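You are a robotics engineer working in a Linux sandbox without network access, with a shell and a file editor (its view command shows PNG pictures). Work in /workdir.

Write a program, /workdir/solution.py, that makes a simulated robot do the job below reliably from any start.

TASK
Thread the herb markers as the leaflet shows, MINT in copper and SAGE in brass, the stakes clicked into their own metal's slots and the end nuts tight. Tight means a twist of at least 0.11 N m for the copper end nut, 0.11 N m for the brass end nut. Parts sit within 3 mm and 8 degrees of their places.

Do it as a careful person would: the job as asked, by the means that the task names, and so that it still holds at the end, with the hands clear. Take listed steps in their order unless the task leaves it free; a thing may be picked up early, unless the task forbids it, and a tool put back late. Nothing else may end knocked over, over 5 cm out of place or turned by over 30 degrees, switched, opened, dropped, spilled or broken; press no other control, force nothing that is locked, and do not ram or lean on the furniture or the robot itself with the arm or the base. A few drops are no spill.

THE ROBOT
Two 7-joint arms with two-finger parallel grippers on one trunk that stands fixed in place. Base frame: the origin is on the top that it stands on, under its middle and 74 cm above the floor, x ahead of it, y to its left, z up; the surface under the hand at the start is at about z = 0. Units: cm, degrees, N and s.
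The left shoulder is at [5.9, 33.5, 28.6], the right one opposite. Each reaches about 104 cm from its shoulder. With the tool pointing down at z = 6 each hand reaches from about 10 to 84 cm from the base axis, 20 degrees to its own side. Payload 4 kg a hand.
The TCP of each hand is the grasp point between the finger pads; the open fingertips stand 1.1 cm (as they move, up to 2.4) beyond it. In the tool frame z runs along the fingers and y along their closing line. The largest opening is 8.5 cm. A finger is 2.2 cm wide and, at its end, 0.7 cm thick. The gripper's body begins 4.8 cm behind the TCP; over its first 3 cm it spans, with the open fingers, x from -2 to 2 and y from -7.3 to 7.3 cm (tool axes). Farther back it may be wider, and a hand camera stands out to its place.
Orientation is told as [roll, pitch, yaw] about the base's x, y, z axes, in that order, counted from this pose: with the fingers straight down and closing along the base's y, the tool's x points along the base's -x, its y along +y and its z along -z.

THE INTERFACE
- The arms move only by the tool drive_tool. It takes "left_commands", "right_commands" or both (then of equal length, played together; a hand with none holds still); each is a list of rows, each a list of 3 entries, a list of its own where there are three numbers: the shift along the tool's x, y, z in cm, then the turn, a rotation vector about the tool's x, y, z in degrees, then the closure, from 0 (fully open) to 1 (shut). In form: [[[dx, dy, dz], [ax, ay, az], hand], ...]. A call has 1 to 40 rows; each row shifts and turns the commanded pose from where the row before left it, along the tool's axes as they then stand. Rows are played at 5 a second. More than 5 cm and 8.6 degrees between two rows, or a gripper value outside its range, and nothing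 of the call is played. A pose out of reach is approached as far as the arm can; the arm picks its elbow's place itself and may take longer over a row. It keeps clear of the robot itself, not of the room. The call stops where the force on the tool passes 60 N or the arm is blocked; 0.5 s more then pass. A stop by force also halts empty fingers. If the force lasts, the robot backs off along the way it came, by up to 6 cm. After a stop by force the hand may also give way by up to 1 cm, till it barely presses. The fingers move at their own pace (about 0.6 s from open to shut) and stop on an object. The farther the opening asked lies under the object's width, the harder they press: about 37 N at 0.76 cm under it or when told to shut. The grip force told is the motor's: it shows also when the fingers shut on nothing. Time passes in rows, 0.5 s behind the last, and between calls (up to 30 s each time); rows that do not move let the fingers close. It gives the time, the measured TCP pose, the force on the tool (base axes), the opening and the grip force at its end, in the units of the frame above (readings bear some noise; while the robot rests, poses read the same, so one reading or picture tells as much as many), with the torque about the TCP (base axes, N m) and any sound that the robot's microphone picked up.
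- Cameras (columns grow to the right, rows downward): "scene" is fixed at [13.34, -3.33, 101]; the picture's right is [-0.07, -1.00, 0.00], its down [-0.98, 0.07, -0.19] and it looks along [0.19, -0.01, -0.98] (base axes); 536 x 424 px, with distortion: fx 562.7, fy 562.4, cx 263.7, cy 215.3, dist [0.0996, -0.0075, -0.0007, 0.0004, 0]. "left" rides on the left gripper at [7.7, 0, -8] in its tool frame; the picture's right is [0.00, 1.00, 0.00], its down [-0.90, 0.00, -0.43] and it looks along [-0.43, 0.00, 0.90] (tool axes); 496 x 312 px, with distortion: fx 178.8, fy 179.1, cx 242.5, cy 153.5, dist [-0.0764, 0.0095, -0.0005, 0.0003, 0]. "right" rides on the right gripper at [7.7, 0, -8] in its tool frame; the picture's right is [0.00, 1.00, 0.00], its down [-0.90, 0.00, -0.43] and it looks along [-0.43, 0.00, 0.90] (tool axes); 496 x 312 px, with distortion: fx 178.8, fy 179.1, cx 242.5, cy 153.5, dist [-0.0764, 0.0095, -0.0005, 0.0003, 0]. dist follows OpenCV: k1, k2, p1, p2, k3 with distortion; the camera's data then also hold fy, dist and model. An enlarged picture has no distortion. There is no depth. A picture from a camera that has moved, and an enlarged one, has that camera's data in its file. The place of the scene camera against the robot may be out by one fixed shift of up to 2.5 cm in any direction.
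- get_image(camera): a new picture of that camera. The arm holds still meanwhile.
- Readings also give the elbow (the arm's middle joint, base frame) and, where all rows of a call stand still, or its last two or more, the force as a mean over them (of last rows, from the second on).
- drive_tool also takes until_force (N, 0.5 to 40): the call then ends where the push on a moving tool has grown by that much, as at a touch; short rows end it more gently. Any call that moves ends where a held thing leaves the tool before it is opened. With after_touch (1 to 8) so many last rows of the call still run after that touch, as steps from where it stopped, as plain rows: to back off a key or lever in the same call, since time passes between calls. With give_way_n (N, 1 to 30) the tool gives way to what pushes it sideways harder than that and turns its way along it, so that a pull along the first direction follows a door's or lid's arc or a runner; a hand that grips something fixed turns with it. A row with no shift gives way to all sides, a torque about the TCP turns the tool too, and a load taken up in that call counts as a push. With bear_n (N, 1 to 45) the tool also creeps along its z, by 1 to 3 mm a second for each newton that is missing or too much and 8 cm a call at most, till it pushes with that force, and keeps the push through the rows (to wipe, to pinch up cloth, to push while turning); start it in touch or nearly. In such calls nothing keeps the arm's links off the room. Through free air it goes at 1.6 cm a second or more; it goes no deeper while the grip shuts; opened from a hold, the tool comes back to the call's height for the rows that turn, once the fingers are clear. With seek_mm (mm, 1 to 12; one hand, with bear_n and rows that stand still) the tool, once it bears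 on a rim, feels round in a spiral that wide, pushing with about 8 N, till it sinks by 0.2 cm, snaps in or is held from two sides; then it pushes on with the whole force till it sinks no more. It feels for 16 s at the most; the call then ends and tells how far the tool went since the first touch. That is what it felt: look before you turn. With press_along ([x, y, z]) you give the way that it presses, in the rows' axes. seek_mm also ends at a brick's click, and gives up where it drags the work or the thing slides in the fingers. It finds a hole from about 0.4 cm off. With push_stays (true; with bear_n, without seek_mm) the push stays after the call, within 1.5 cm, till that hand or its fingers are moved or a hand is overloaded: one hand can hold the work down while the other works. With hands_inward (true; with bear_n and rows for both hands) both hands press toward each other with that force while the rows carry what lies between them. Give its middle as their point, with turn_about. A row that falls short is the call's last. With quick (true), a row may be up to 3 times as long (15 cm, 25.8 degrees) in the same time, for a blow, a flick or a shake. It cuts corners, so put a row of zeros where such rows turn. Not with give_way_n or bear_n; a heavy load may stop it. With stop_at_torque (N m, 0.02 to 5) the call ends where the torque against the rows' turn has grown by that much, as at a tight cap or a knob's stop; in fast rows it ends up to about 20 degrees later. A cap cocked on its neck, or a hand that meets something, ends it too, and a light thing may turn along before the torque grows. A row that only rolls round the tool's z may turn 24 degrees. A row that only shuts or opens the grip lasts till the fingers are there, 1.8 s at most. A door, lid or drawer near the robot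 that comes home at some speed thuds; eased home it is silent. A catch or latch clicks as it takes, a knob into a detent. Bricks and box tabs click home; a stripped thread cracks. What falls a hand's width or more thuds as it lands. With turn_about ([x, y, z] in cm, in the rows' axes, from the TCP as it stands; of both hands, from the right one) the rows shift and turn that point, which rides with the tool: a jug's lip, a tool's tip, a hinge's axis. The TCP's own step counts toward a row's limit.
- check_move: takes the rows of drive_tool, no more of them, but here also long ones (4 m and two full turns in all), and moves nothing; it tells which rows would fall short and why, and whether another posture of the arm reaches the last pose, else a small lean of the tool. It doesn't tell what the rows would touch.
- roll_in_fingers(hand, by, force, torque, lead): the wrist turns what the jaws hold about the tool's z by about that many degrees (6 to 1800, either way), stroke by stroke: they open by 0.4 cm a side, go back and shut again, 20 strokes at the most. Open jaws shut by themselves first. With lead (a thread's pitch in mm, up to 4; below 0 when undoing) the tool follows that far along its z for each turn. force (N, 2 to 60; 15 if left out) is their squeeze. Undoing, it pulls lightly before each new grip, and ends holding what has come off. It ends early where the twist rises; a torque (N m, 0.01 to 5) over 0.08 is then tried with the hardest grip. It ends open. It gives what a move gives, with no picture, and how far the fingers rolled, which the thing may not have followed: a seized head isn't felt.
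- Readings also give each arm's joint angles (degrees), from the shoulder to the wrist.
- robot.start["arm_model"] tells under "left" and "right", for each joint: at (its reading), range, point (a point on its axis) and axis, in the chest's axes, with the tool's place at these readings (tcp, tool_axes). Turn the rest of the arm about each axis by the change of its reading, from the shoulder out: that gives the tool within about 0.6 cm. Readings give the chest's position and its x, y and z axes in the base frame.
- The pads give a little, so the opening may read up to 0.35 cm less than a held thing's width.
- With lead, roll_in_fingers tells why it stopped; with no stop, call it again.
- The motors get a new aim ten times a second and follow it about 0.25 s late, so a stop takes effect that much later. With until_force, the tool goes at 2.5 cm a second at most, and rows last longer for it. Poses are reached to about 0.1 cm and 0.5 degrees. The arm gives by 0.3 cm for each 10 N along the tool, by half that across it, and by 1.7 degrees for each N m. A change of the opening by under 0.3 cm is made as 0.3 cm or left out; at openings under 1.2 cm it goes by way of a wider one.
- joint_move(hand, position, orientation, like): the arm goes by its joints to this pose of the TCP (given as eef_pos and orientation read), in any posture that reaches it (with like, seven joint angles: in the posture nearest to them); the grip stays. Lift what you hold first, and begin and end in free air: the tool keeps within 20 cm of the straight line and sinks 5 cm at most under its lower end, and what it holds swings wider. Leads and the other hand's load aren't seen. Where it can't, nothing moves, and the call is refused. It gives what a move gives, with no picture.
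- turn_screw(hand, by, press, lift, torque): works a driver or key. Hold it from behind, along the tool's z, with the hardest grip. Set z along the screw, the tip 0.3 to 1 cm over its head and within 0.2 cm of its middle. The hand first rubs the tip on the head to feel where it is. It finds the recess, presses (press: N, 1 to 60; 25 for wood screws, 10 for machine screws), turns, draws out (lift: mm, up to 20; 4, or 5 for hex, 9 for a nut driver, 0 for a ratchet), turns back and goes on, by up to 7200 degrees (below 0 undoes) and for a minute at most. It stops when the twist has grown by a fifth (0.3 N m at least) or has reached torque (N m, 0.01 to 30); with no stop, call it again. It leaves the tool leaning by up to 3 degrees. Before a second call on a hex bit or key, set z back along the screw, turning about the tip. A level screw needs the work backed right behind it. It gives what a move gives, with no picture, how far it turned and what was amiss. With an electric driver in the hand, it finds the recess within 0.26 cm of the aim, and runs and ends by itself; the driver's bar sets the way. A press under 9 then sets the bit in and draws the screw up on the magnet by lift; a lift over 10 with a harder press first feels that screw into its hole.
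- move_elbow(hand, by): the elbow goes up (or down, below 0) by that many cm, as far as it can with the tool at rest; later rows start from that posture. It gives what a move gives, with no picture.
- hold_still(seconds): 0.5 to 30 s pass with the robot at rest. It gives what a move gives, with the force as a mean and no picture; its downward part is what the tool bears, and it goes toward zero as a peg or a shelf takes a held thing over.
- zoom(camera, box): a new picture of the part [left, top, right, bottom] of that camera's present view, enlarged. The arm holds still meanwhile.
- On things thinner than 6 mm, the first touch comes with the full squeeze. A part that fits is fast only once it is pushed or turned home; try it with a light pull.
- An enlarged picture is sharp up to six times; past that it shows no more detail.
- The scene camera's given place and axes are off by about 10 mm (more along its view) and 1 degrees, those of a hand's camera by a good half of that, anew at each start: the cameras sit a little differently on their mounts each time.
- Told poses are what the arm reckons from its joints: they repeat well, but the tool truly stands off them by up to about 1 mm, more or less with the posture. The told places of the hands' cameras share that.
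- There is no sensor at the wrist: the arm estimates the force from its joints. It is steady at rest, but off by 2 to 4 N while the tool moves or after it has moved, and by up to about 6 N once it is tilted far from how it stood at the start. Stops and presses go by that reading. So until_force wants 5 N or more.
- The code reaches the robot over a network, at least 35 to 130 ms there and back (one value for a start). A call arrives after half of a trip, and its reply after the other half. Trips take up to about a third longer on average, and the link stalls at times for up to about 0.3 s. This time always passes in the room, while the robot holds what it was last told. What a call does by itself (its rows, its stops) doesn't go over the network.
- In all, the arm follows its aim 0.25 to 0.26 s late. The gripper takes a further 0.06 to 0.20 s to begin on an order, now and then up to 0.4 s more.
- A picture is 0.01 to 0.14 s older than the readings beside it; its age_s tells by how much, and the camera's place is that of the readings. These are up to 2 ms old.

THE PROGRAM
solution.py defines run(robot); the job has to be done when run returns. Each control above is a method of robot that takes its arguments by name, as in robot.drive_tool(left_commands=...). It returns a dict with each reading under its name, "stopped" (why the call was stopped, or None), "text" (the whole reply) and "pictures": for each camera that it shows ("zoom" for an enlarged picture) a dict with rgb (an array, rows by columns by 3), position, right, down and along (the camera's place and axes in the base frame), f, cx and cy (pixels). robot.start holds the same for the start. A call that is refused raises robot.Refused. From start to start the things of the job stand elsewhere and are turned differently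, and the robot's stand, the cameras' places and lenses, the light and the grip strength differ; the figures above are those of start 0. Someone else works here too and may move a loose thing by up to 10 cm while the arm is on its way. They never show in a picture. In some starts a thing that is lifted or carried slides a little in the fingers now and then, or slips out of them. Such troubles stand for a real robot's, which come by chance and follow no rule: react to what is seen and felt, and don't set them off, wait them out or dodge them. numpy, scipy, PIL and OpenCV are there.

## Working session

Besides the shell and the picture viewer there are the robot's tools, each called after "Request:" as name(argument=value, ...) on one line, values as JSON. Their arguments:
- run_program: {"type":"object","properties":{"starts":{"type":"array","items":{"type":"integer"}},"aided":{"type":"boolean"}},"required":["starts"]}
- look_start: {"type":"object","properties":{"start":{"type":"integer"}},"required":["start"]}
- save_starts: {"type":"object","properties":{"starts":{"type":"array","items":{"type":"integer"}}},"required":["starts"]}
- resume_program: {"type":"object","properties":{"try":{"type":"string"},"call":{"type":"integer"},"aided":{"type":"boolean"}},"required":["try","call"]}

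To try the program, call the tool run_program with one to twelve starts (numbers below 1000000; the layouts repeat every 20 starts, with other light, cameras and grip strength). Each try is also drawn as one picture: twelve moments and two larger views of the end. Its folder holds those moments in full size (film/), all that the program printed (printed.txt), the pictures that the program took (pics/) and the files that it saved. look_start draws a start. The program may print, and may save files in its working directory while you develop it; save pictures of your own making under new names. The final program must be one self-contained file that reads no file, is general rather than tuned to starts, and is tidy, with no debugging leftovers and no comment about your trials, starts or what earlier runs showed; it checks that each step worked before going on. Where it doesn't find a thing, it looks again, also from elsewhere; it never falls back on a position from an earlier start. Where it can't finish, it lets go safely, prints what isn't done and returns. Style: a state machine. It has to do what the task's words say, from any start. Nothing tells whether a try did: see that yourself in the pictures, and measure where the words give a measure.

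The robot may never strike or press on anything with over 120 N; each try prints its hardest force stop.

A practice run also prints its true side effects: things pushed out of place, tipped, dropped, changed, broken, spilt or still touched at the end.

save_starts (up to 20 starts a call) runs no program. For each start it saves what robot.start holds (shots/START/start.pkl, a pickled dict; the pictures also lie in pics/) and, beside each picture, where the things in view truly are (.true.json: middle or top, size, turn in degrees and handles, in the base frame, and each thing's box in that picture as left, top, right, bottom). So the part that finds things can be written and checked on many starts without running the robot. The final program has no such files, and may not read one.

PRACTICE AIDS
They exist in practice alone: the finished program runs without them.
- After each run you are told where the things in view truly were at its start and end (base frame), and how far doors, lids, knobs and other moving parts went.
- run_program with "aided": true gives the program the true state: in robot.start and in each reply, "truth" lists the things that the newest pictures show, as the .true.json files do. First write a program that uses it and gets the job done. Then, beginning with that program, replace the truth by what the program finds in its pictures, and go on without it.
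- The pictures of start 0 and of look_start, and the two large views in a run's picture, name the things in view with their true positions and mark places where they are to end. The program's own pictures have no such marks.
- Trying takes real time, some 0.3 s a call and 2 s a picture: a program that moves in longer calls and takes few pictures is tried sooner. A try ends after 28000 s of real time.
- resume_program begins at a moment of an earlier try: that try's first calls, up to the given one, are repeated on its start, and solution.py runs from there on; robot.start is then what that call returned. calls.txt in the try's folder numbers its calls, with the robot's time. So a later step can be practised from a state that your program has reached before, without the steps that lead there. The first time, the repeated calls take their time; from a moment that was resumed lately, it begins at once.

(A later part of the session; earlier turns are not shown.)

```bash
cd /workdir && cat dev/f_rig.py dev/g_shapes.py dev/h_calib.py dev/i_survey.py
```

```text
# ---------------------------------------------------------------- moving and looking

class Setback(Exception):
    """A step did not work; it may be tried again."""


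SWIVELS = np.arange(-50.0, 81.0, 10.0)
NO_LOAD = np.zeros((0, 4))


class Rig:
    """The robot with its last readings, the poses it was told to hold and the things around it."""

    def __init__(self, robot):
        self.robot, self.state = robot, robot.start
        chest = pose(np.array(self.state["chest axes"]).T, self.state["chest position"])
        self.arms = {h: Arm(self.state["arm_model"][h], chest) for h in HANDS}
        self.eyes = {h: Eye(inverse(self.tool(h)) @ camera_pose(self.state["pictures"][h])) for h in HANDS}
        self.aims = {h: self.tool(h) for h in HANDS}
        self.closures = dict.fromkeys(HANDS, 0.0)
        self.loads = dict.fromkeys(HANDS, NO_LOAD)
        self.things, self.screens = {}, []
        self.lenses = {h: self.view(h, self.state["pictures"][h]) for h in HANDS}

    def call(self, name, **arguments):
        try:
            self.state = {**self.state, **getattr(self.robot, name)(**arguments)}
        except self.robot.Refused as refusal:
            raise Setback(f"{name} was refused: {refusal}") from refusal
        return self.state

    def tool(self, hand):
        turned = Rotation.from_euler("xyz", self.state[f"{hand}_orientation"], degrees=True)
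        return pose(turned.as_matrix() @ DOWN, self.state[f"{hand}_eef_pos"])

    def joints(self, hand):
        return np.array(self.state[f"{hand}_joint angles"], float)

    def gap(self, hand):
        return float(self.state[f"{hand}_finger_gap"])

    def force(self, hand):
        return np.array(self.state[f"{hand}_wrist_force"], float)

    # --- what is in the way

    def robot_blocks(self, hand):
        """The trunk, both arms' feet and the other arm."""
        other = OTHER[hand]
        arm, tool = self.arms[other], self.tool(other)
        elbow, wrist, _ = (a[0] for a in arm.forward(self.joints(other)))
        feet = [Block.capsule(a.shoulder * (1, 1, 0), a.shoulder, 5.5) for a in self.arms.values()]
        limbs = [Block.capsule(arm.shoulder, elbow, 6), Block.capsule(elbow, wrist, 6)]
        return TRUNK + feet + limbs + [block.moved(tool) for block in hand_blocks(self.gap(other))]

    def blocks(self, but=()):
        return [block for name, blocks in self.things.items() if name not in but for block in blocks]

    def hand_room(self, hand, tools, gap=None, but=(), load=None):
        """The least clearance of the hand and its load at each of the tool poses."""
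        balls = hand_balls(self.gap(hand) if gap is None else gap)
        balls = place_balls(tools, np.vstack([balls, self.loads[hand] if load is None else load]))
        return np.minimum(clearance(balls, self.blocks(but)), clearance(balls, self.robot_blocks(hand)) - 0.3)

    def arm_room(self, hand, joints):
        return clearance(arm_balls(self.arms[hand], joints), self.blocks() + self.robot_blocks(hand))

    def posture(self, hand, tools):
        """The best joint angles for the first of the poses that serve for all of them, and their cost."""
        arm = self.arms[hand]
        options = np.stack([arm.postures(tool, SWIVELS) for tool in tools])
        slack = arm.slack(options).min(axis=0)
        room = self.arm_room(hand, options.reshape(-1, 7)).reshape(len(tools), -1).min(axis=0)
        jumps = np.abs(options - options[0]).max(axis=(0, 2))
        lift, twist = options[..., 1].min(axis=0), options[..., 5].min(axis=0)
        fit = (slack >= (10, 6, 10, 2.5, 10, 5, 10)).all(axis=1) & (room > 1) & (jumps < 100) & (twist > 12)
        cost = (np.maximum(1 - slack / (30, 20, 30, 10, 30, 20, 40), 0) ** 2).sum(axis=1) * 3
        cost += ((SWIVELS - 25) / 50) ** 2 + np.maximum(1 - room / 6, 0)
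        cost += np.maximum(1 - lift / 15, 0) + np.maximum(1 - twist / 35, 0)
        cost += np.abs(options[0] - self.joints(hand)).max(axis=1) / 300
        best = int(np.argmin(np.where(fit, cost, np.inf)))
        return (options[0, best], float(cost[best])) if fit[best] else (None, np.inf)

    # --- moves

    def settle(self, hand, aim):
        """Keeps the commanded pose unless the tool has ended elsewhere."""
        tool = self.tool(hand)
        near = np.linalg.norm(tool[:3, 3] - aim[:3, 3]) < 0.1 and turn_between(tool, aim) < 0.45
        self.aims[hand] = aim if near else tool

    def drive(self, hand, rows, **options):
        self.call("drive_tool", **{f"{hand}_commands": rows}, **options)

    def rest_rows(self, hand, count):
        return [[[0.0] * 3, [0.0] * 3, self.closures[hand]]] * count

    def glide(self, hand, goal, step=2.5, **options):
        """A straight move; tells whether it got there."""
        start = self.aims[hand]
        shift = goal[:3, 3] - start[:3, 3]
        twist = Rotation.from_matrix(start[:3, :3].T @ goal[:3, :3]).as_rotvec()
        count = int(np.clip(np.ceil(max(np.linalg.norm(shift) / step, np.degrees(np.linalg.norm(twist)) / 6)), 1, 40))
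        axes = start[:3, :3] @ Rotation.from_rotvec(np.outer(np.arange(count) / count, twist)).as_matrix()
        self.drive(hand, [[(shift @ a / count).tolist(), np.degrees(twist / count).tolist(), self.closures[hand]]
                          for a in axes], **options)
        self.settle(hand, goal)
        tool = self.tool(hand)
        return not self.state["stopped"] and np.linalg.norm(tool[:3, 3] - goal[:3, 3]) < 0.4

    def go(self, hand, goal, step=2.5):
        """A straight move through free air."""
        if not self.glide(hand, goal, step) and (self.state["stopped"] or not self.glide(hand, goal, step)):
            raise Setback(f"the {hand} hand did not get to its goal ({self.state['stopped'] or 'out of reach'})")

    def grip(self, hand, gap):
        self.closures[hand] = float(np.clip(1 - gap / OPEN, 0, 1))
        self.drive(hand, self.rest_rows(hand, 1))
        return self.gap(hand)

    def path_is_free(self, hand, start, end):
        """Whether the arm can turn its joints evenly from one posture to another."""
        path = np.linspace(start, end, 8 + int(np.abs(end - start).max() / 2))
        tools = self.arms[hand].forward(path)[2]
        room = np.minimum(self.hand_room(hand, tools), self.arm_room(hand, path))
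        places = tools[:, :3, 3]
        from_ends = np.minimum(np.linalg.norm(places - places[0], axis=1) + 2 * room[0],
                               np.linalg.norm(places - places[-1], axis=1) + 2 * room[-1])
        return bool((room >= np.minimum(from_ends / 2 - 0.3, 2.5)).all())

    def stages(self, hand, start, end):
        """Postures along an even turn of the joints, so close that the tool goes nearly straight between them."""
        places = self.arms[hand].forward(np.linspace(start, end, 21))[2][:, :3, 3]
        stray = np.linalg.norm(places - np.linspace(places[0], places[-1], 21), axis=1).max()
        if stray < 14 and min(places[0, 2], places[-1, 2]) - places[:, 2].min() < 3.5:
            return [end]
        return self.stages(hand, start, (start + end) / 2) + self.stages(hand, (start + end) / 2, end)

    def route(self, hand, goal, posture):
        """Postures to pass through, ending with the given one."""
        start, here = self.joints(hand), self.tool(hand)
        if self.path_is_free(hand, start, posture):
            return [posture]
        arm, stops = self.arms[hand], []
        middle = arm.forward((start + posture) / 2)[2][0]
        for height, frame in itertools.product((22, 30, 38), (goal, here, middle)):
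            raised = shifted(frame, Z * max(height - frame[2, 3], 3))
            stops.append(self.posture(hand, [raised])[0])
        for yaw in (0, 90, -90, 180):
            stops.append(self.posture(hand, [pose(downward(yaw), (32, 17 * arm.side, 34))])[0])
        stops = [stop for stop in stops if stop is not None]
        firsts = [stop for stop in stops if self.path_is_free(hand, start, stop)]
        lasts = [stop for stop in stops if self.path_is_free(hand, stop, posture)]
        pairs = sorted(itertools.product(firsts, lasts), key=lambda pair: 20 * (pair[0] is not pair[1]) + sum(
            np.abs(a - b).max() for a, b in zip((start, *pair), (*pair, posture))))
        for first, last in pairs:
            if first is last:
                return [first, posture]
            if self.path_is_free(hand, first, last):
                return [first, last, posture]
        raise Setback(f"there is no free way for the {hand} arm")

    def joint_move(self, hand, goal, posture):
        angles = Rotation.from_matrix(goal[:3, :3] @ DOWN).as_euler("xyz", degrees=True)
        self.call("joint_move", hand=hand, position=goal[:3, 3].tolist(), orientation=angles.tolist(),
                  like=posture.tolist())
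        self.settle(hand, goal)
        if self.state["stopped"]:
            raise Setback(f"the {hand} arm was stopped: {self.state['stopped']}")

    def travel(self, hand, goal, posture=None):
        """Takes the tool to a pose, round whatever is in the way."""
        posture = self.posture(hand, [goal])[0] if posture is None else posture
        if posture is None:
            raise Setback(f"the {hand} arm cannot reach its goal")
        way = [self.joints(hand)] + self.route(hand, goal, posture)
        for stop in [stop for a, b in zip(way, way[1:]) for stop in self.stages(hand, a, b)][:-1]:
            self.joint_move(hand, self.arms[hand].forward(stop)[2][0], stop)
        self.joint_move(hand, goal, posture)

    def park(self, hand):
        """Takes a hand to its own side, out of the other's way."""
        place = (40, 40 * self.arms[hand].side, 32)
        if np.linalg.norm(self.tool(hand)[:3, 3] - place) > 3:
            goals = [pose(downward(yaw), place) for yaw in range(0, 360, 30)]
            self.travel(hand, min(goals, key=lambda goal: self.posture(hand, [goal])[1]))

    def choose(self, hand, options):
        """Of options given as a cost and tool poses, the cheapest that the arm reaches: its poses and a posture."""
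        best = (np.inf, None, None)
        for cost, tools in sorted(options, key=lambda option: option[0]):
            if cost >= best[0]:
                break
            posture, strain = self.posture(hand, tools)
            best = min(best, (cost + strain, tools, posture), key=lambda row: row[0])
        if best[1] is None:
            raise Setback(f"the {hand} arm finds no pose for its next move")
        return best[1:]

    # --- pictures

    def view(self, hand, picture):
        tool = self.tool(hand)
        fingers = [screen.moved(tool) for screen in hand_screens(self.gap(hand))]
        return View(picture, self.eyes[hand], tool, fingers + self.robot_blocks(hand) + self.screens)

    def look_round(self, hand):
        return self.view(hand, self.call("get_image", camera=hand)["pictures"][hand])

    def look(self, hand, points, spare=0.0):
        """An enlarged picture that takes in the points with so many cm to spare."""
        lens, points = self.lenses[hand], np.atleast_2d(points)
        local = carry(inverse(self.tool(hand) @ lens.eye.mount @ lens.eye.error), points)
        at = np.clip(lens.pixels(local), 0, lens.size)
        extent = np.ptp(at, axis=0) + 2 * spare * lens.focal[0] / max(np.linalg.norm(local, axis=1).min(), 1.0)
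        size = lens.size * np.clip((extent / lens.size).max(), 1 / 6, 1)
        corner = np.clip((at.min(axis=0) + at.max(axis=0) - size) / 2, 0, lens.size - size)
        box = [int(round(v)) for v in (*corner, *(corner + size))]
        return self.view(hand, self.call("zoom", camera=hand, box=box)["pictures"]["zoom"])

    @staticmethod
    def viewpoint(target, distance, yaw, lean=0.0, aside=0.0):
        """The tool pose from which the camera sees a target clear of the fingers."""
        rotation = downward(yaw, lean)
        return pose(rotation, np.asarray(target) - rotation @ (CAMERA + distance * unit((-0.2, 0, 1)) + aside * Y))

    def take_vantage(self, hand, target, distance, lean=0.0, asides=(0,), shunned=()):
        """Goes where the camera sees a target, unlike the shunned poses; gives the poses that are so far aside."""
        self.park(OTHER[hand])
        options, around = [], target + 1.2 * grid((-1, 1), (-1, 1), (0, 0.7))
        for yaw, more in itertools.product(range(0, 360, 45), (0, 15, -15, 30, -30)):
            tools = [self.viewpoint(target, distance, yaw, lean + more, aside) for aside in asides]
            if self.hand_room(hand, tools).min() > 2:
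                hidden = np.mean([np.any([screen.hides(carry(tool, CAMERA), around)
                                          for screen in self.screens + self.robot_blocks(hand)], axis=0) for tool in tools])
                repeats = sum(turn_between(tools[0], tool) < 60 for tool in shunned)
                options.append((abs(more) / 30 + 6 * hidden + 2 * repeats, tools))
        tools, posture = self.choose(hand, options)
        self.travel(hand, tools[0], posture)
        return tools


# ---------------------------------------------------------------- the things of the kit

JIG_TOP, SLOT_OFFSET = 7.4, 4.5
BLADE, COLLAR, ROD_TIP = 6.2, 1.2, 10.4


def jig_shape():
    """The top of the jig; x runs along the slots."""
    edges = [rectangle(7.985, 3.18, step=0.53)]
    for side, half in itertools.product((1, -1), ((1.977, 1.576), (0.77, 0.2))):
        edges.append(rectangle(*half, middle=(side * SLOT_OFFSET, 0), step=0.23))
    return Shape(edges)


def stake_shape():
    """From the collar's underside, z runs up the rod and x across the blade."""
    width, thick = 0.69, 0.11
    out, end = turn(Y, np.linspace(90, 270, 11)) @ Z, (width - BLADE) * Z
    edges = [ring(0.89, COLLAR - 0.12, (1, 0), (0.7, 0.7)), ring(0.78, COLLAR, (0, 1))]
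    for face in (Y, -Y):
        edges += [crease(width * side + thick * face - 0.1 * Z, width * side + thick * face + end, face, side, 0.37)
                  for side in (X, -X)]
        edges.append(np.hstack([end + thick * face + width * out, np.cross(Y, out), np.tile(face, (len(out), 1)), out]))
    collar, arc = [(0.6, 0), (0.78, 0), (0.86, 0.03), (0.89, 0.13), (0.89, 0.45)], np.radians([0, 25, 50, 75, 89])
    skins = [lathe(collar + [(0.89, 0.75), (0.89, COLLAR - 0.12)]),
             lathe([(0.24, z) for z in np.linspace(COLLAR + 0.5, ROD_TIP - 0.5, 18)]),
             lathe(np.column_stack([0.25 * np.cos(arc), ROD_TIP - 0.25 + 0.25 * np.sin(arc)]), 8),
             np.array([np.hstack([end + y * Y + width * out, out]) for y in np.linspace(-0.07, 0.07, 8)])]
    return Shape(edges, skins, [Block.between((-0.6, -0.6, 0.08), (0.6, 0.6, 1.0))])


def cube_shape(holes):
    edges = [ring(0.31, side * 0.9, (0, side), count=12) for side in holes]
    for a, b in itertools.combinations(np.vstack([np.eye(3), -np.eye(3)]), 2):
        if a @ b == 0:
            along = 0.8 * np.cross(a, b)
            edges.append(crease(0.88 * (a + b) - along, 0.88 * (a + b) + along, a, b, 0.22))
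    return Shape(edges)


def glass_shape():
    heights = np.linspace(-1, 1, 7)
    edges = [edge for side in (1, -1) for edge in (ring(0.75, side * 0.61, (0, side), (0.87, 0.5 * side), 24),
                                                   ring(0.3, side * 0.61, (0, side), count=14))]
    return Shape(edges, [lathe(np.column_stack([0.92 - 0.17 * heights ** 2, 0.61 * heights]))])


def nut_shape():
    arc = np.radians(np.linspace(20, 88, 7))
    skins = [lathe([(0.83, z) for z in np.linspace(-0.89, 0.25, 7)]),
             lathe(np.column_stack([0.8 * np.cos(arc), 0.24 + 0.67 * np.sin(arc)]))]
    return Shape([ring(0.83, -0.89, (0, -1), (1, 0), 24), ring(0.83, 0.25, (1, 0), (0.6, 0.8), 24)], skins,
                 [Block.between((-0.55, -0.55, -0.8), (0.55, 0.55, 0.55))])


JIG, STAKE, GLASS, NUT = jig_shape(), stake_shape(), glass_shape(), nut_shape()
CUBE, PLAIN_CUBE = cube_shape((1, -1)), cube_shape(())


# ---------------------------------------------------------------- calibrating a camera on the jig

JIG_CORNERS = grid((-8, 8), (-3.2, 3.2), [0.0])
JIG_MATCH = 0.6


def settle_eye(views, jig):
    """Finds where a hand's camera truly sits from views of the jig; gives the jig's pose and how well it fits."""
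    eye, seen = views[0].eye, []
    for view in views:
        yaws = heading(jig[:3, 0]) + np.arange(-3, 3.1, 1.5)
        found = search_plane(JIG, [view], jig[:2, 3] - 11, jig[:2, 3] + 11, JIG_TOP, turn(Z, yaws), 0.12)[0]
        seen.append(inverse(view.frame) @ fit(JIG, found, [view], (1, 1, 1, 2, 2, 3), (0.3, 0.2, 0.1, 0.05))[0])

    def moved(state):
        return jig @ pose(turn(Z, state[8]), (*state[6:8], 0))

    def misses(state):
        rows = [carry(view.told @ nudge(state[:6]) @ local, JIG_CORNERS) - carry(moved(state), JIG_CORNERS)
                for view, local in zip(views, seen)]
        return np.concatenate([np.ravel(rows), 5 * state[3:6]])

    state = optimize.least_squares(misses, np.zeros(9), loss="soft_l1", f_scale=0.2).x
    eye.error = nudge(state[:6])
    jig = fit(JIG, moved(state), views, (1, 1, 0.02, 0.01, 0.01, 2), (0.12, 0.08, 0.06, 0.04), eye=eye)[0]
    return pose(turn(Z, heading(jig[:3, 0])), (*jig[:2, 3], JIG_TOP)), min(agreement(JIG, jig, view) for view in views)


def yellowness(colours):
    """Where a metal's colours lie between red (0) and yellow (1)."""
    red, green, blue = colours[colours.max(axis=1) <= max(250, np.percentile(colours.max(axis=1), 20))].T
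    return float(np.median((green - blue) / np.maximum(red - blue, 5)))


def copper_first(jig, views):
    """The jig's frame with x toward the copper plate."""
    plate = grid(SLOT_OFFSET + np.linspace(-1.6, 1.6, 6), (-1.3, -1.1, 1.1, 1.3), [0.0])
    return min((jig, jig @ pose(turn(Z, 180))),
               key=lambda frame: yellowness(np.vstack([view.colours(carry(frame, plate)) for view in views])))


# ---------------------------------------------------------------- surveying the table

LOW, HIGH = np.array([4.0, -62.0]), np.array([62.0, 56.0])
BOARD_TOP, RIM = 0.8, 0.55
BOARD_HALVES = {"left": (9.0, 11.0), "right": (11.0, 10.0)}


def find_level(shape, views, low, high, height, yaws):
    """The level pose of a flat outline that fits best in any of the views, and how well it fits."""
    found = []
    for view in views:
        guess = search_plane(shape, [view], low, high, height, turn(Z, yaws), 0.17)[0]
        frame, share = fit(shape, guess, [view], (1, 1, 0.4, 0.01, 0.01, 3), (0.3, 0.2, 0.2))
        found.append((pose(frame[:3, :3], (*frame[:2, 3], height)),
                      share * view.shows(carry(frame, shape.edges[:, :3])).mean()))
    return max(found, key=lambda pair: pair[1])


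def find_board(side, views):
    half_x, half_y = BOARD_HALVES[side]
    shape = Shape([rectangle(half_x - inset, half_y - inset, step=0.8) for inset in (0, RIM)])
    low, high = ((5, -5), (60, 55)) if side == "left" else ((5, -55), (60, 5))
    return find_level(shape, views, low, high, BOARD_TOP, np.arange(-12, 12.1, 1))


def find_leaflet(views):
    """The leaflet's frame: the middle of its foot, with z up its sloping face. It is whiter than what borders it."""
    foot, up = np.linspace(-20.3, 20.3, 16), np.linspace(1, 9, 6)
    inside = np.vstack([grid([0], foot, [0.5]), grid([0], (-20.6, 20.6), up)])
    outside = np.vstack([grid([-0.35], foot, [-0.6]), grid([0], (-21.7, 21.7), up)])
    places = grid(np.arange(25, 66, 0.5), np.arange(-25, 25.1, 0.75), [0.0])
    best = (-np.inf, None)
    whiteness = [np.dstack([np.log(v.smooth.min(axis=2) + 8), 1.5 * np.log((v.smooth[..., 2] + 8) / (v.smooth[..., 0] + 8))])
                 for v in views]
    for yaw in np.arange(-8, 8.1, 2):
        rotation = turn(Z, yaw) @ turn(Y, 30)
        inner, outer = (places[:, None] + points @ rotation.T for points in (inside, outside))
        scores = sum((np.clip((view.colours(inner, white) - view.colours(outer, white)).min(axis=-1), -0.1, 0.25)
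                      * view.shows(inner)).mean(axis=1) for view, white in zip(views, whiteness)) / len(views)
        best = max(best, (scores.max(), pose(rotation, places[scores.argmax()])), key=lambda pair: pair[0])
    return best[::-1]


def chroma(rgb):
    return (rgb + 4) / (rgb + 4).sum(axis=-1, keepdims=True)


class Heaps:
    """Crumpled cloths: large patches unlike the table in colour, taken to rise from their edges."""

    CELL, SLOPE, TOP = 0.5, 1.2, 11.0

    def __init__(self, views, known):
        votes = 0
        self.corner = HIGH + 12
        for view in views:
            above = from_above(view, LOW - 12, self.corner, 0.0, self.CELL)
            free = above.seen & ~np.any([block.hides(view.place, above.plane) for block in known], axis=0)
            colour = chroma(above.rgb)
            odd = np.linalg.norm(colour - np.median(colour[free], axis=0), axis=-1) > 0.13
            votes = votes + free * np.where(odd, 1.0, -1.0)
        cloth = ndimage.binary_opening(ndimage.binary_closing(votes > 0, iterations=1), np.ones((7, 7)))
        cloth[0, 0] = True
        self.outside = self.CELL * (ndimage.distance_transform_edt(~cloth) - ndimage.distance_transform_edt(cloth))

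    def distance(self, points):
        cells = np.clip(np.round((self.corner - points[..., :2]) / self.CELL), 0, np.array(self.outside.shape) - 1)
        outside = self.outside[tuple(np.moveaxis(cells.astype(int), -1, 0))]
        return np.maximum((self.SLOPE * outside + points[..., 2] - 1.5) / np.hypot(self.SLOPE, 1), points[..., 2] - self.TOP)


def spots_in(view, low, high, height, cell=0.15):
    """Places and colours of bead-sized patches that stand out from what lies round them."""
    above = from_above(view, low, high, height, cell)
    light = np.log(cv2.GaussianBlur(above.rgb, (0, 0), 0.1 / cell) + 10)
    mean = light.mean(axis=2, keepdims=True)
    features = np.concatenate([2.0 * (light - mean), 0.8 * mean], axis=2)
    inner, reach = cv2.GaussianBlur(features, (0, 0), 0.25 / cell), int(2.1 / cell)
    wide = np.pad(inner, ((reach, reach), (reach, reach), (0, 0)), mode="edge")
    rows, columns = inner.shape[:2]
    offsets = np.round(reach * (1 + turn(Z, np.arange(0, 360, 7.5)) @ X)[:, :2]).astype(int)
    unlike = np.min([((inner - wide[v:v + rows, u:u + columns]) ** 2).sum(axis=2) for u, v in offsets], axis=0)
    contrast = cv2.GaussianBlur(np.sqrt(unlike), (0, 0), 0.5 / cell)
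    contrast *= ndimage.binary_erosion(above.seen, iterations=int(1 / cell))
    peaks = (contrast == ndimage.maximum_filter(contrast, int(2.4 / cell))) & (contrast > 0.1)
    disc = grid(*[np.arange(-4, 5)] * 2)
    disc = disc[np.abs(np.hypot(*disc.T) - 3.5) < 1] * 0.15 / cell
    return [(above.plane[v, u], np.median(sample(above.rgb, (disc + (u, v))[None])[0], axis=0)) for v, u in np.argwhere(peaks)]
```

```bash
cd /workdir && cat dev/j_parts.py dev/k_bench.py
```

```text
# ---------------------------------------------------------------- telling the small parts apart

def oval(half_x, half_y, first, last):
    angles = np.radians(np.linspace(first, last, 15))
    return [*zip(half_x * np.cos(angles), half_y * np.sin(angles))]


STROKES = {
    "M": [[(-.45, -.45), (-.42, .45), (0, -.45), (.42, .45), (.45, -.45)]],
    "I": [[(0, -.45), (0, .45)]],
    "N": [[(-.35, -.45), (-.34, .45), (.34, -.45), (.35, .45)]],
    "T": [[(-.37, .44), (.37, .44)], [(0, .44), (0, -.45)]],
    "S": [[(.31, .3), (.2, .43), (0, .46), (-.21, .41), (-.3, .25), (-.21, .1), (.25, -.04), (.35, -.22), (.26, -.4),
           (0, -.46), (-.24, -.41), (-.35, -.28)]],
    "A": [[(-.41, -.45), (0, .47), (.41, -.45)], [(-.27, -.17), (.27, -.17)]],
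    "G": [oval(.41, .45, 40, 320) + [(.42, -.28), (.42, -.05), (.1, -.05)]],
    "E": [[(.33, .44), (-.32, .44), (-.32, -.44), (.36, -.44)], [(-.32, 0), (.3, 0)]],
    "O": [oval(.42, .45, 0, 360)],
    "R": [[(-.38, -.45), (-.38, .44), (.1, .44), (.28, .37), (.33, .2), (.27, .04), (.1, -.04), (-.38, -.04)],
          [(.08, -.04), (.36, -.45)]],
    "hole": [oval(.2, .2, 0, 360), [(-.1, 0), (.1, 0)]],
}
DARK_MARKS = ("I", "N", "A", "O", "hole")
FACE_STEPS = np.linspace(-0.77, 0.77, 18)
FACES = [(X, Z), (Y, Z), (-X, Z), (-Y, Z), (Z, X), (-Z, X)]
FACE_POINTS = np.array([0.9 * out + grid(-FACE_STEPS, FACE_STEPS) @ [up, np.cross(up, out)] for out, up in FACES])
UPENDINGS = [swing(Z, out).round() for out, _ in FACES]


def pattern(mark, blur):
    """A face's brightness at its sample points, with a mean of nought."""
    canvas = np.zeros((201, 201), np.uint8)
    cv2.polylines(canvas, [np.int32(np.round(100 + np.array(line) * (100, -100))) for line in STROKES[mark]], False, 255, 19)
    ink = sample(cv2.GaussianBlur(np.float32(canvas), (0, 0), 100 * blur), 100 + 100 * grid(FACE_STEPS, FACE_STEPS)[:, ::-1])
    return unit(ink - ink.mean()) * (-1 if mark in DARK_MARKS else 1)


PATTERNS = {mark: pattern(mark, 0.06) for mark in STROKES}


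def faces_seen(frame, views):
    """Each view with a face of the cube that it shows, and that face's share of all that is shown."""
    rows = []
    for view, (k, (out, _)) in itertools.product(views, enumerate(FACES)):
        facing = unit(carry(inverse(frame), view.place) - 0.9 * out) @ out
        if facing > 0.17 and view.shows(carry(frame, FACE_POINTS[k, ::5])).mean() > 0.8:
            rows.append((view, k, np.sqrt(facing)))
    return [(view, k, weight / sum(row[2] for row in rows)) for view, k, weight in rows]


def face_misses(frames, faces, letter):
    """For each pose of a lettered cube, what its marks leave unexplained in the colours of its faces."""
    rows = []
    for view, k, weight in faces:
        colours = view.colours(FACE_POINTS[k] @ frames[:, :3, :3].transpose(0, 2, 1) + frames[:, None, :3, 3])
        colours = colours - colours.mean(axis=1, keepdims=True)
        colours /= np.sqrt((colours ** 2).sum(axis=(1, 2), keepdims=True) + 500)
        mark = PATTERNS[letter if k < 4 else "hole"]
        ink = unit(np.maximum(mark @ colours, 0) + 1e-6)
        rows.append(np.sqrt(weight / 2) * (colours - mark[:, None] * ink[:, None]).reshape(len(frames), -1))
    return np.hstack(rows) if rows else np.ones((len(frames), 1))


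def align_cube(frame, views, letter, moves, rounds):
    """Moves a cube by the given small moves till its marks lie on the pictures'; gives its pose and match."""
    faces = faces_seen(frame, views)

    def moved(amounts):
        steps, frames = amounts @ moves, np.tile(frame, (len(amounts), 1, 1))
        frames[:, :3, :3] = Rotation.from_rotvec(steps[:, 3:], degrees=True).as_matrix() @ frame[:3, :3]
        frames[:, :3, 3] += steps[:, :3]
        return frames

    for _ in range(rounds):
        misses = face_misses(moved(np.vstack([np.zeros(len(moves)), np.eye(len(moves)), -np.eye(len(moves))])), faces, letter)
        slopes = np.subtract(*np.split(misses[1:], 2)) / 2
        step = np.linalg.solve(slopes @ slopes.T + 2e-4 * np.eye(len(moves)), -slopes @ misses[0])
        frames = moved(np.outer((0, 0.5, 1, 2, 4), step))
        matches = 1 - (face_misses(frames, faces, letter) ** 2).sum(axis=1)
        frame = frames[matches.argmax()]
        if matches.max() - matches[0] < 3e-4:
            break
    return frame, float(matches.max())


def read_cube(views, seeds, letters, moves):
    """The letter, pose and match of the cube that fits best, starting from poses of its bare outline."""
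    found = [(letter, seed @ pose(upending), 0) for seed in seeds for upending in UPENDINGS for letter in letters]
    for keep, rounds in ((len(found), 2), (8, 4), (3, 10)):
        found = sorted(((letter, *align_cube(frame, views, letter, moves, rounds)) for letter, frame, _ in found[:keep]),
                       key=lambda row: -row[2] - 0.01 * row[1][2, 2])
    return found[0]


def tint_of(rgb):
    """A colour as a point whose angle is its hue and whose distance from nought is its strength."""
    red, green, blue = np.log(np.asarray(rgb) + 6)
    return np.array([red - (green + blue) / 2, 0.866 * (green - blue)])


def tint_at(views, point):
    discs = [shrunk(view, point, 0.7, 0.07).rgb for view in views]
    band = np.abs(np.hypot(*(np.indices(discs[0].shape[:2]) - len(discs[0]) // 2)) - 7.5) < 2
    return tint_of(np.median(np.vstack([disc[band] for disc in discs]), axis=0))


class Kind:
    """A sort of small part. Its frame lies in its middle, with z up its hole."""

    def __init__(self, name, shape, hue, strength, letter=None):
        self.name, self.shape, self.hue, self.strength, self.letter = name, shape, hue, strength, letter
        self.half, self.radius, self.hold = {CUBE: (0.9, 0.9, 0.2), GLASS: (0.6, 0.92, 0.3), NUT: (0.9, 0.84, 0.6)}[shape]
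        self.reversible = shape is GLASS or letter in ("I", "N", "O")

    def unlike(self, tint):
        along, across = turn(Z, -self.hue)[:2, :2] @ tint - (self.strength, 0)
        return float(np.hypot(along / (0.08 + 0.22 * self.strength), across / (0.07 + 0.05 * self.strength)))

    def depth(self, up):
        """How far the part reaches below its middle, with the way up given in its own axes."""
        up = np.abs(up)
        if self.letter:
            return self.half * up.sum(axis=-1)
        return self.half * up[..., 2] + self.radius * np.hypot(up[..., 0], up[..., 1])

    def righted(self, frame, up):
        """The frame, turned over if the part looks the same both ways and its z then comes nearer to up."""
        return frame @ pose(turn(X, 180)) if self.reversible and frame[:3, 2] @ up < 0 else frame


CUBES = {letter: Kind(f"{letter} bead", CUBE, hue, strength, letter) for letter, hue, strength in (
    ("M", 0, 0.73), ("A", 35, 0.93), ("I", 54, 1.0), ("G", 131, 0.53), ("T", 179, 0.84), ("E", 217, 0.75),
    ("S", 271, 0.54), ("N", 323, 0.34), ("O", 0, 0.0), ("R", 217, 0.1))}
GLASS_BEAD = Kind("glass bead", GLASS, 127, 0.26)
NUTS = {"copper": Kind("copper end nut", NUT, 25, 0.7), "brass": Kind("brass end nut", NUT, 50, 0.83)}
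KINDS = [*CUBES.values(), GLASS_BEAD, *NUTS.values()]


def tiltings(tilts, step):
    """Rotations that tip z by each of the angles in all directions, about a step apart."""
    return [turn(turn(Z, side) @ X, tilt) for tilt in tilts
            for side in np.linspace(0, 360, max(int(360 * np.sin(np.radians(tilt)) / step), 1), endpoint=False)]


LEVEL_CUBES = list(turn(Z, np.arange(0, 90, 4.5)))
TIPPED_CUBES = [tip @ spin for tip in tiltings((22, 33, 44), 11) for spin in turn(Z, np.arange(0, 90, 10.0))]
LYING_ROUNDS, TIPPED_ROUNDS = tiltings([90], 10), tiltings((25, 35, 45, 60), 10)
FREE_MOVES = np.diag([0.03, 0.03, 0.05, 2, 2, 2])
LEVEL_MOVES = FREE_MOVES[[0, 1, 2, 5]]
CUBE_MATCH, ROUND_MATCH = 0.78, 0.42


def recognise(views, point, tint, floors):
    """The kind and pose of the part near a point and whether it lies level, or None if there is no such thing.

    Floors are the heights of what it may lie on; where there are several, it may lean from one on to another.
    """
    kinds = sorted(KINDS, key=lambda kind: kind.unlike(tint))[:3]
    small = [shrunk(view, point, 3.0, 0.04) for view in views]

    def seeds(shape, rotations, rise, level, most):
        return [seed for floor in (floors if level else floors[:1]) for seed in search_plane(
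            shape, views, point[:2] - 2.8, point[:2] + 2.8, floor + rise, rotations, 0.06, most, 0.2)]

    def cube(level):
        starts = seeds(PLAIN_CUBE, LEVEL_CUBES, 0.85, True, 3) if level else seeds(PLAIN_CUBE, TIPPED_CUBES, 1.2, False, 6)
        letter, frame, match = read_cube(small, starts, [kind.letter for kind in kinds if kind.letter],
                                         LEVEL_MOVES if level else FREE_MOVES)
        return match - CUBE_MATCH - 0.03 * (not level), CUBES[letter], frame, level

    def round_part(level):
        kind, lean = next(kind for kind in kinds if not kind.letter), 0.01 if level else 8
        starts = (seeds(kind.shape, [np.eye(3)], kind.half, True, 2) + seeds(kind.shape, LYING_ROUNDS, kind.radius, True, 2)
                  if level else seeds(kind.shape, TIPPED_ROUNDS, kind.half + 0.35, False, 4))
        frame, match = max((fit(kind.shape, seed, views, (0.3, 0.3, 0.15, lean, lean, 8), (0.1, 0.07, 0.05, 0.04), np.eye(3))
                            for seed in starts), key=lambda pair: pair[1])
        kind = min((other for other in KINDS if other.shape is kind.shape),
                   key=lambda other: other.unlike(tint_at(views, frame[:3, 3])))
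        return match - ROUND_MATCH - 0.1 * (not level), kind, frame, level

    for reader in [cube] + [round_part] * any(not kind.letter for kind in kinds):
        found = reader(True)
        if len(floors) > 1 or found[0] < 0.05:
            found = max(found, reader(False), key=lambda row: row[0])
        if found[0] > 0 and found[1].unlike(tint_at(views, found[2][:3, 3])) < 3.5:
            return found[1:]
    return None


def follow(kind, frame, view, reach, twist):
    """The part's pose, if the view shows it within so many cm and degrees of a pose at the same height."""
    shifts, turns = np.arange(-reach, reach + 0.01, 0.05), np.arange(-twist, twist + 0.1, 3)
    found = search_steps(kind.shape, [frame], view, grid(shifts, shifts, [0], [0], [0], turns), pose(place=frame[:3, 3]))
    found, share = fit(kind.shape, found, [view], (0.1, 0.1, 0.02, 0.01, 0.01, 3), (0.08, 0.05, 0.04), np.eye(3))
    return found if share > 0.35 and kind.unlike(tint_at([view], found[:3, 3])) < 6 else None


def in_fingers(kind, frame, view, leeway):
    """The pose of a held part. Unless it seems to have shifted by over the leeway, it is taken not to have slid."""
    axes = view.tool[:3, :3]
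    steady, steady_share = fit(kind.shape, frame, [view], (0.2, 0.04, 0.01, 0.01, 0.01, 0.01), (0.15, 0.1, 0.06, 0.04, 0.03), axes)
    steps = grid(np.arange(-0.96, 1, 0.04), [0], np.arange(-0.9, 1, 0.1), [0], np.arange(-30, 33, 5), [0])
    seed = search_steps(kind.shape, [frame], view, steps, pose(axes, frame[:3, 3]), 2.6, 0.03)
    slid, share = max((fit(kind.shape, shifted(seed, far * unit(seed[:3, 3] - view.place)), [view],
                           (0.2, 0.04, 0.2, 0.5, 3, 0.5), (0.06, 0.04, 0.03), axes)
                       for far in (-0.6, -0.3, 0, 0.3, 0.6)), key=lambda pair: pair[1])
    if max(share, steady_share) < 0.35:
        return None
    still = np.linalg.norm(steady[:3, 3] - frame[:3, 3]) < leeway
    return steady if steady_share > share - (0.15 if still else -0.02) else slid


# ---------------------------------------------------------------- the stakes

LYING = np.column_stack([Y, Z, X])
STAKE_SKIN = np.vstack([grid((-0.3, 0.3), [0], np.linspace(-5.5, -0.6, 12)), grid((-0.5, 0.5), [0], (0.3, 0.6, 0.9)),
                        grid([0], [0], np.linspace(2, 9, 12))])
STAKE_ENDS = np.outer((-BLADE, ROD_TIP), Z)


def metal_of(frame, views):
    return "copper" if yellowness(np.vstack([view.colours(carry(frame, STAKE_SKIN)) for view in views])) < 0.5 else "brass"


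def stakes_in(view, low, high):
    """The poses of the stakes that lie in a view, by their metals."""
    found = [fit(STAKE, seed, [view], (0.5, 0.5, 0.5, 0.01, 0.01, 3), (0.3, 0.2, 0.2), np.eye(3)) for height in (2.8, 1.2)
             for seed in search_plane(STAKE, [view], low, high, height, turn(Z, np.arange(0, 360, 3)) @ LYING, 0.17, 6, 2.5)]
    return {metal_of(frame, [view]): frame for frame, share in sorted(found, key=lambda pair: pair[1])
            if share * view.shows(carry(frame, STAKE_SKIN)).mean() > 0.7}


def locate_stake(metal, guess, views):
    """The exact pose of a lying stake from close views, or None."""
    rotations = turn(Z, heading(guess[:3, 2]) + np.arange(-6, 6.1, 1.5)) @ LYING
    found = [fit(STAKE, seed, views, (0.5, 1, 0.5, 6, 3, 10), (0.3, 0.2, 0.1, 0.05)) for height in (2.8, 1.7, 0.9)
             for seed in search_plane(STAKE, views, guess[:2, 3] - 11, guess[:2, 3] + 11, height, rotations, 0.1, 2)]
    found = [(frame, share) for frame, share in found if share > 0.45 and metal_of(frame, views) == metal]
    return max(found, key=lambda pair: pair[1])[0] if found else None


def stake_in_fingers(frame, view, by_rod):
    """The pose of a stake that is held by its rod or its collar, or None."""
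    pivot = view.tool if by_rod else pose(view.tool[:3, :3], carry(frame, Z * COLLAR / 2))
    steps = grid(np.arange(-0.8, 0.81, 0.04), [0], np.arange(-0.6, 1.3, 0.15), [0], np.arange(-12, 12.1, 0.4), [0])
    seed = search_steps(STAKE, [frame], view, steps, pivot, 4.0 if by_rod else 6.0)
    freedom = (0.3, 0.05, 0.2, 0.5, 3, 8) if by_rod else (0.05, 0.2, 0.3, 3, 1, 8)
    found, share = fit(STAKE, seed, [view], freedom, (0.05, 0.03, 0.02) if by_rod else (0.1, 0.06, 0.04))
    return found if share > 0.35 else None


def seated(kind, frame, view):
    """The pose of a part on its rod, or of a stake (no kind) in its slot, if the view shows it there."""
    shape, turns = (kind.shape, np.arange(-45, 45, 3) if kind.letter else [0]) if kind else (STAKE, [0])
    shifts = np.arange(-0.1, 0.11, 0.05)
    found = search_steps(shape, [frame], view, grid(shifts, shifts, [0], [0], [0], turns), frame)
    found, share = fit(shape, found, [view], (0.05, 0.05, 0.1, 0.5, 0.5, 3), (0.08, 0.05, 0.04))
    return found if share > 0.35 and abs(found[2, 3] - frame[2, 3]) < 0.25 else None


# ---------------------------------------------------------------- what is known of the bench

WORKSPACE = [TABLE, Block.between((-50, 55, 0), (100, 90, 150))]
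UNKNOWN = Block.between((10, -70, 0), (70, 70, 20))


class Spot:
    """Something bead-sized. Its kind and pose are known once it has been looked at closely."""

    def __init__(self, place, tint):
        self.place, self.tint = place, tint
        self.kind = self.frame = None
        self.looks, self.grasps = [], []

    def block(self):
        if self.kind is None:
            return Block(pose(place=self.place), (0, 0, 0), 1.35)
        if self.kind.letter:
            return Block(self.frame, (0.8, 0.8, 0.8), 0.25)
        return Block(self.frame, (0, 0, self.kind.half - 0.5), self.kind.radius + 0.15)


class Bench:
    """The things on the table; it tells the rig what is in the way of its arms and cameras."""

    def __init__(self, rig):
        self.rig, self.jig, self.leaflet, self.cloths = rig, None, [], []
        self.boards, self.stakes, self.stacks, self.spots = {}, {}, {}, []
        rig.things = {"workspace": WORKSPACE, "unknown": [UNKNOWN]}

    def seat(self, metal):
        return self.jig @ pose(place=(SLOT_OFFSET if metal == "copper" else -SLOT_OFFSET, 0, 0))

    def stack_height(self, metal):
        return COLLAR + sum(2 * kind.half for kind in self.stacks[metal])

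    def board_blocks(self, spare=0.0):
        return [Block.between((-x - spare, -y - spare, -5), (x + spare, y + spare, 0), self.boards[side])
                for side, (x, y) in BOARD_HALVES.items()]

    def publish(self):
        rails = [Block.between((x - 0.7, -1.3, 0), (x + 0.7, 8.7, 1.9), self.boards["right"]) for x in (4.5, -5.0)]
        jig = [Block.between((-8.15, -3.35, -JIG_TOP), (8.15, 3.35, 0), self.jig),
               Block.between((-9, -4.7, -JIG_TOP), (9, 4.7, 0.6 - JIG_TOP), self.jig)]
        things = {"workspace": WORKSPACE, "boards": self.board_blocks(0.25), "rails": rails, "jig": jig,
                  "leaflet": self.leaflet, "cloths": self.cloths, **{spot: [spot.block()] for spot in self.spots}}
        for metal, frame in self.stakes.items():
            things[metal] = [Block.between((-0.7, -0.1, -BLADE), (0.7, 0.1, 0), frame, 0.2),
                             Block.between((0, 0, 0), (0, 0, ROD_TIP), frame, 0.45), Block(frame @ pose(place=Z * 0.6), (0, 0, 0), 1.2)]
        for metal in self.stacks:
            things[metal] = [Block.between((0, 0, 0), (0, 0, ROD_TIP - 0.2), self.seat(metal), 0.3),
                             Block.between((-1, -1, 0), (1, 1, self.stack_height(metal)), self.seat(metal))]
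        self.rig.things = things
        self.rig.screens = [Block.between((-7.9, -3.1, -JIG_TOP), (7.9, 3.1, -0.15), self.jig), *self.leaflet,
                            *(block for metal in self.stacks for block in things[metal])]

    def edge_distance(self, points):
        """How far points lie outside the nearer board, seen from above."""
        flat = np.asarray(points) * (1, 1, 0) - 2.5 * Z
        return np.min([block.distance(flat) for block in self.board_blocks()], axis=0)

    def floors(self, point):
        """The heights of what a part at this place may lie on."""
        if point[2] > JIG_TOP:
            return [JIG_TOP]
        outside = self.edge_distance(point)
        return [0.0] if outside > 1.7 else [BOARD_TOP] if outside < -0.6 else [0.0, BOARD_TOP]

    # --- taking in pictures

    def find_fixtures(self, overviews, wide_views):
        """Finds the jig, the boards, the leaflet and the cloths."""
        jig, share = find_level(JIG, overviews, (8, -35), (60, 35), JIG_TOP, np.arange(0, 180, 3))
        boards = {side: find_board(side, overviews) for side in HANDS}
        leaflet, contrast = find_leaflet(wide_views)
        if min(share, *(share for _, share in boards.values())) < 0.65 or contrast < 0.08:
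            raise Setback("the jig, a board or the leaflet is not to be seen")
        self.jig, self.boards = copper_first(jig, overviews), {side: frame for side, (frame, _) in boards.items()}
        self.leaflet = [Block.between((0, -21, 0), (20, 21, 30.6), leaflet, 0.5)]
        self.cloths = []
        self.publish()
        self.cloths = [Heaps(overviews + wide_views, self.rig.screens + self.board_blocks())]
        self.publish()

    def track_jig(self, view):
        """Follows the jig in a new picture; gives how far a corner of it has moved."""
        jig, share = fit(JIG, self.jig, [view], (0.3, 0.3, 0.001, 0.001, 0.001, 1), (0.25, 0.12, 0.06, 0.04))
        if share < JIG_MATCH:
            jig, share = find_level(JIG, [view], self.jig[:2, 3] - 22, self.jig[:2, 3] + 22, JIG_TOP, np.arange(0, 180, 3))
            if share < 0.5:
                return None
            jig = copper_first(jig, [view])
        moved = np.linalg.norm(carry(jig, JIG_CORNERS) - carry(self.jig, JIG_CORNERS), axis=1).max()
        self.jig = jig
        self.publish()
        return moved

    def track_boards(self, view):
        for side, (x, y) in BOARD_HALVES.items():
            if view.shows(carry(self.boards[side], grid((-x, 0, x), (-y, 0, y), [0]))).mean() > 0.7:
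                frame, share = find_board(side, [view])
                if share > 0.7:
                    self.boards[side] = frame

    def take_in(self, view, middle):
        """Brings the loose things up to date from an overview round a place."""
        low, high = np.maximum(middle[:2] - 32, LOW), np.minimum(middle[:2] + 32, HIGH)
        missing = [metal for metal in WORDS if metal not in self.stacks]
        if missing:
            self.stakes = {metal: frame for metal, frame in self.stakes.items()
                           if not view.shows(carry(frame, STAKE_SKIN)).all()}
            self.stakes.update({metal: frame for metal, frame in stakes_in(view, low, high).items() if metal in missing})
            self.publish()
        solid = self.rig.blocks(but=("workspace", "boards", *self.spots))
        fresh = []
        for place, colour in spots_in(view, low, high, 1.6):
            floor = max(self.floors(place))
            place = place + (view.place - place) * (floor + 1.2 - place[2]) / (view.place[2] - place[2]) - 0.3 * Z
            if min(block.distance(place + 0.6 * Z) for block in solid) > 0.45:
                fresh.append(Spot(place, tint_of(colour)))
        for place, colour in spots_in(view, self.jig[:2, 3] - 12, self.jig[:2, 3] + 12, JIG_TOP + 0.9):
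            x, y, _ = np.abs(carry(inverse(self.jig), place))
            if x < 7.5 and y < 2.8 and np.hypot(x - SLOT_OFFSET, y) > 1.7:
                fresh.append(Spot(place, tint_of(colour)))
        kept = []
        for spot in self.spots:
            twins = [new for new in fresh if np.linalg.norm(new.place - spot.place) < 1.3]
            if twins:
                fresh = [new for new in fresh if new not in twins]
                kept.append(spot if np.linalg.norm(twins[0].tint - spot.tint) < 0.4 else twins[0])
            elif not view.shows(spot.place + grid((-2, 0, 2), (-2, 0, 2), [0])).all():
                kept.append(spot)
        self.spots = kept + fresh
        self.publish()

    def likeliest(self, kind, patience):
        """The spot to try for a kind of part, among those known to be one or looked at less than so many times."""
        known = [spot for spot in self.spots if spot.kind is kind]
        if known:
            return min(known, key=lambda spot: len(spot.grasps))
        open_spots = [spot for spot in self.spots
                      if spot.kind is None and len(spot.looks) < patience and kind.unlike(spot.tint) < 2.5 + patience]
        return min(open_spots, key=lambda spot: kind.unlike(spot.tint) + len(spot.looks), default=None)

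    def identify(self, spot, views):
        floors = self.floors(spot.place)
        found = recognise(views, spot.place, spot.tint, floors)
        if found:
            spot.kind, frame, level = found
            depth = spot.kind.depth(frame[2, :3])
            if level:
                frame[2, 3] = min(floors, key=lambda floor: abs(floor + depth - frame[2, 3] - 0.1)) + depth
            spot.frame, spot.place = spot.kind.righted(frame, Z), frame[:3, 3]
            self.spots = [other for other in self.spots if other is spot or np.linalg.norm(other.place - spot.place) > 1.5]
            self.publish()

    def add(self, spot):
        self.spots.append(spot)
        self.publish()

    def remove(self, spot):
        self.spots = [other for other in self.spots if other is not spot]
        self.publish()

    def free_places(self, near):
        """Places where a part can be put down and picked up again from straight above, with their costs."""
        places = grid(np.arange(14, 50, 2.0), np.arange(-42, 43, 2.0), [0.0])
        outside = self.edge_distance(places)
        places[outside < 0, 2] = BOARD_TOP
        room = np.min([block.distance(places + Z) for block in self.rig.blocks(but=("workspace", "boards"))], axis=0)
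        from_jig = self.rig.things["jig"][0].distance(places + Z)
        from_arms = np.min([np.linalg.norm((places - arm.shoulder)[:, :2], axis=1) for arm in self.rig.arms.values()], axis=0)
        costs = np.linalg.norm((places - near)[:, :2], axis=1) / 25 + np.maximum(5 - room, 0) / 2 + np.maximum(9 - from_jig, 0) / 3
        costs += np.maximum(3.5 - np.abs(outside), 0) / 2
        costs[(room < 2.6) | (np.abs(outside) < 2.2) | (from_arms < 28)] = np.inf
        chosen = []
        while len(chosen) < 8 and np.isfinite(costs.min()):
            chosen.append((costs.min(), places[costs.argmin()]))
            costs[np.linalg.norm(places - chosen[-1][1], axis=1) < 4.5] = np.inf
        return chosen
```

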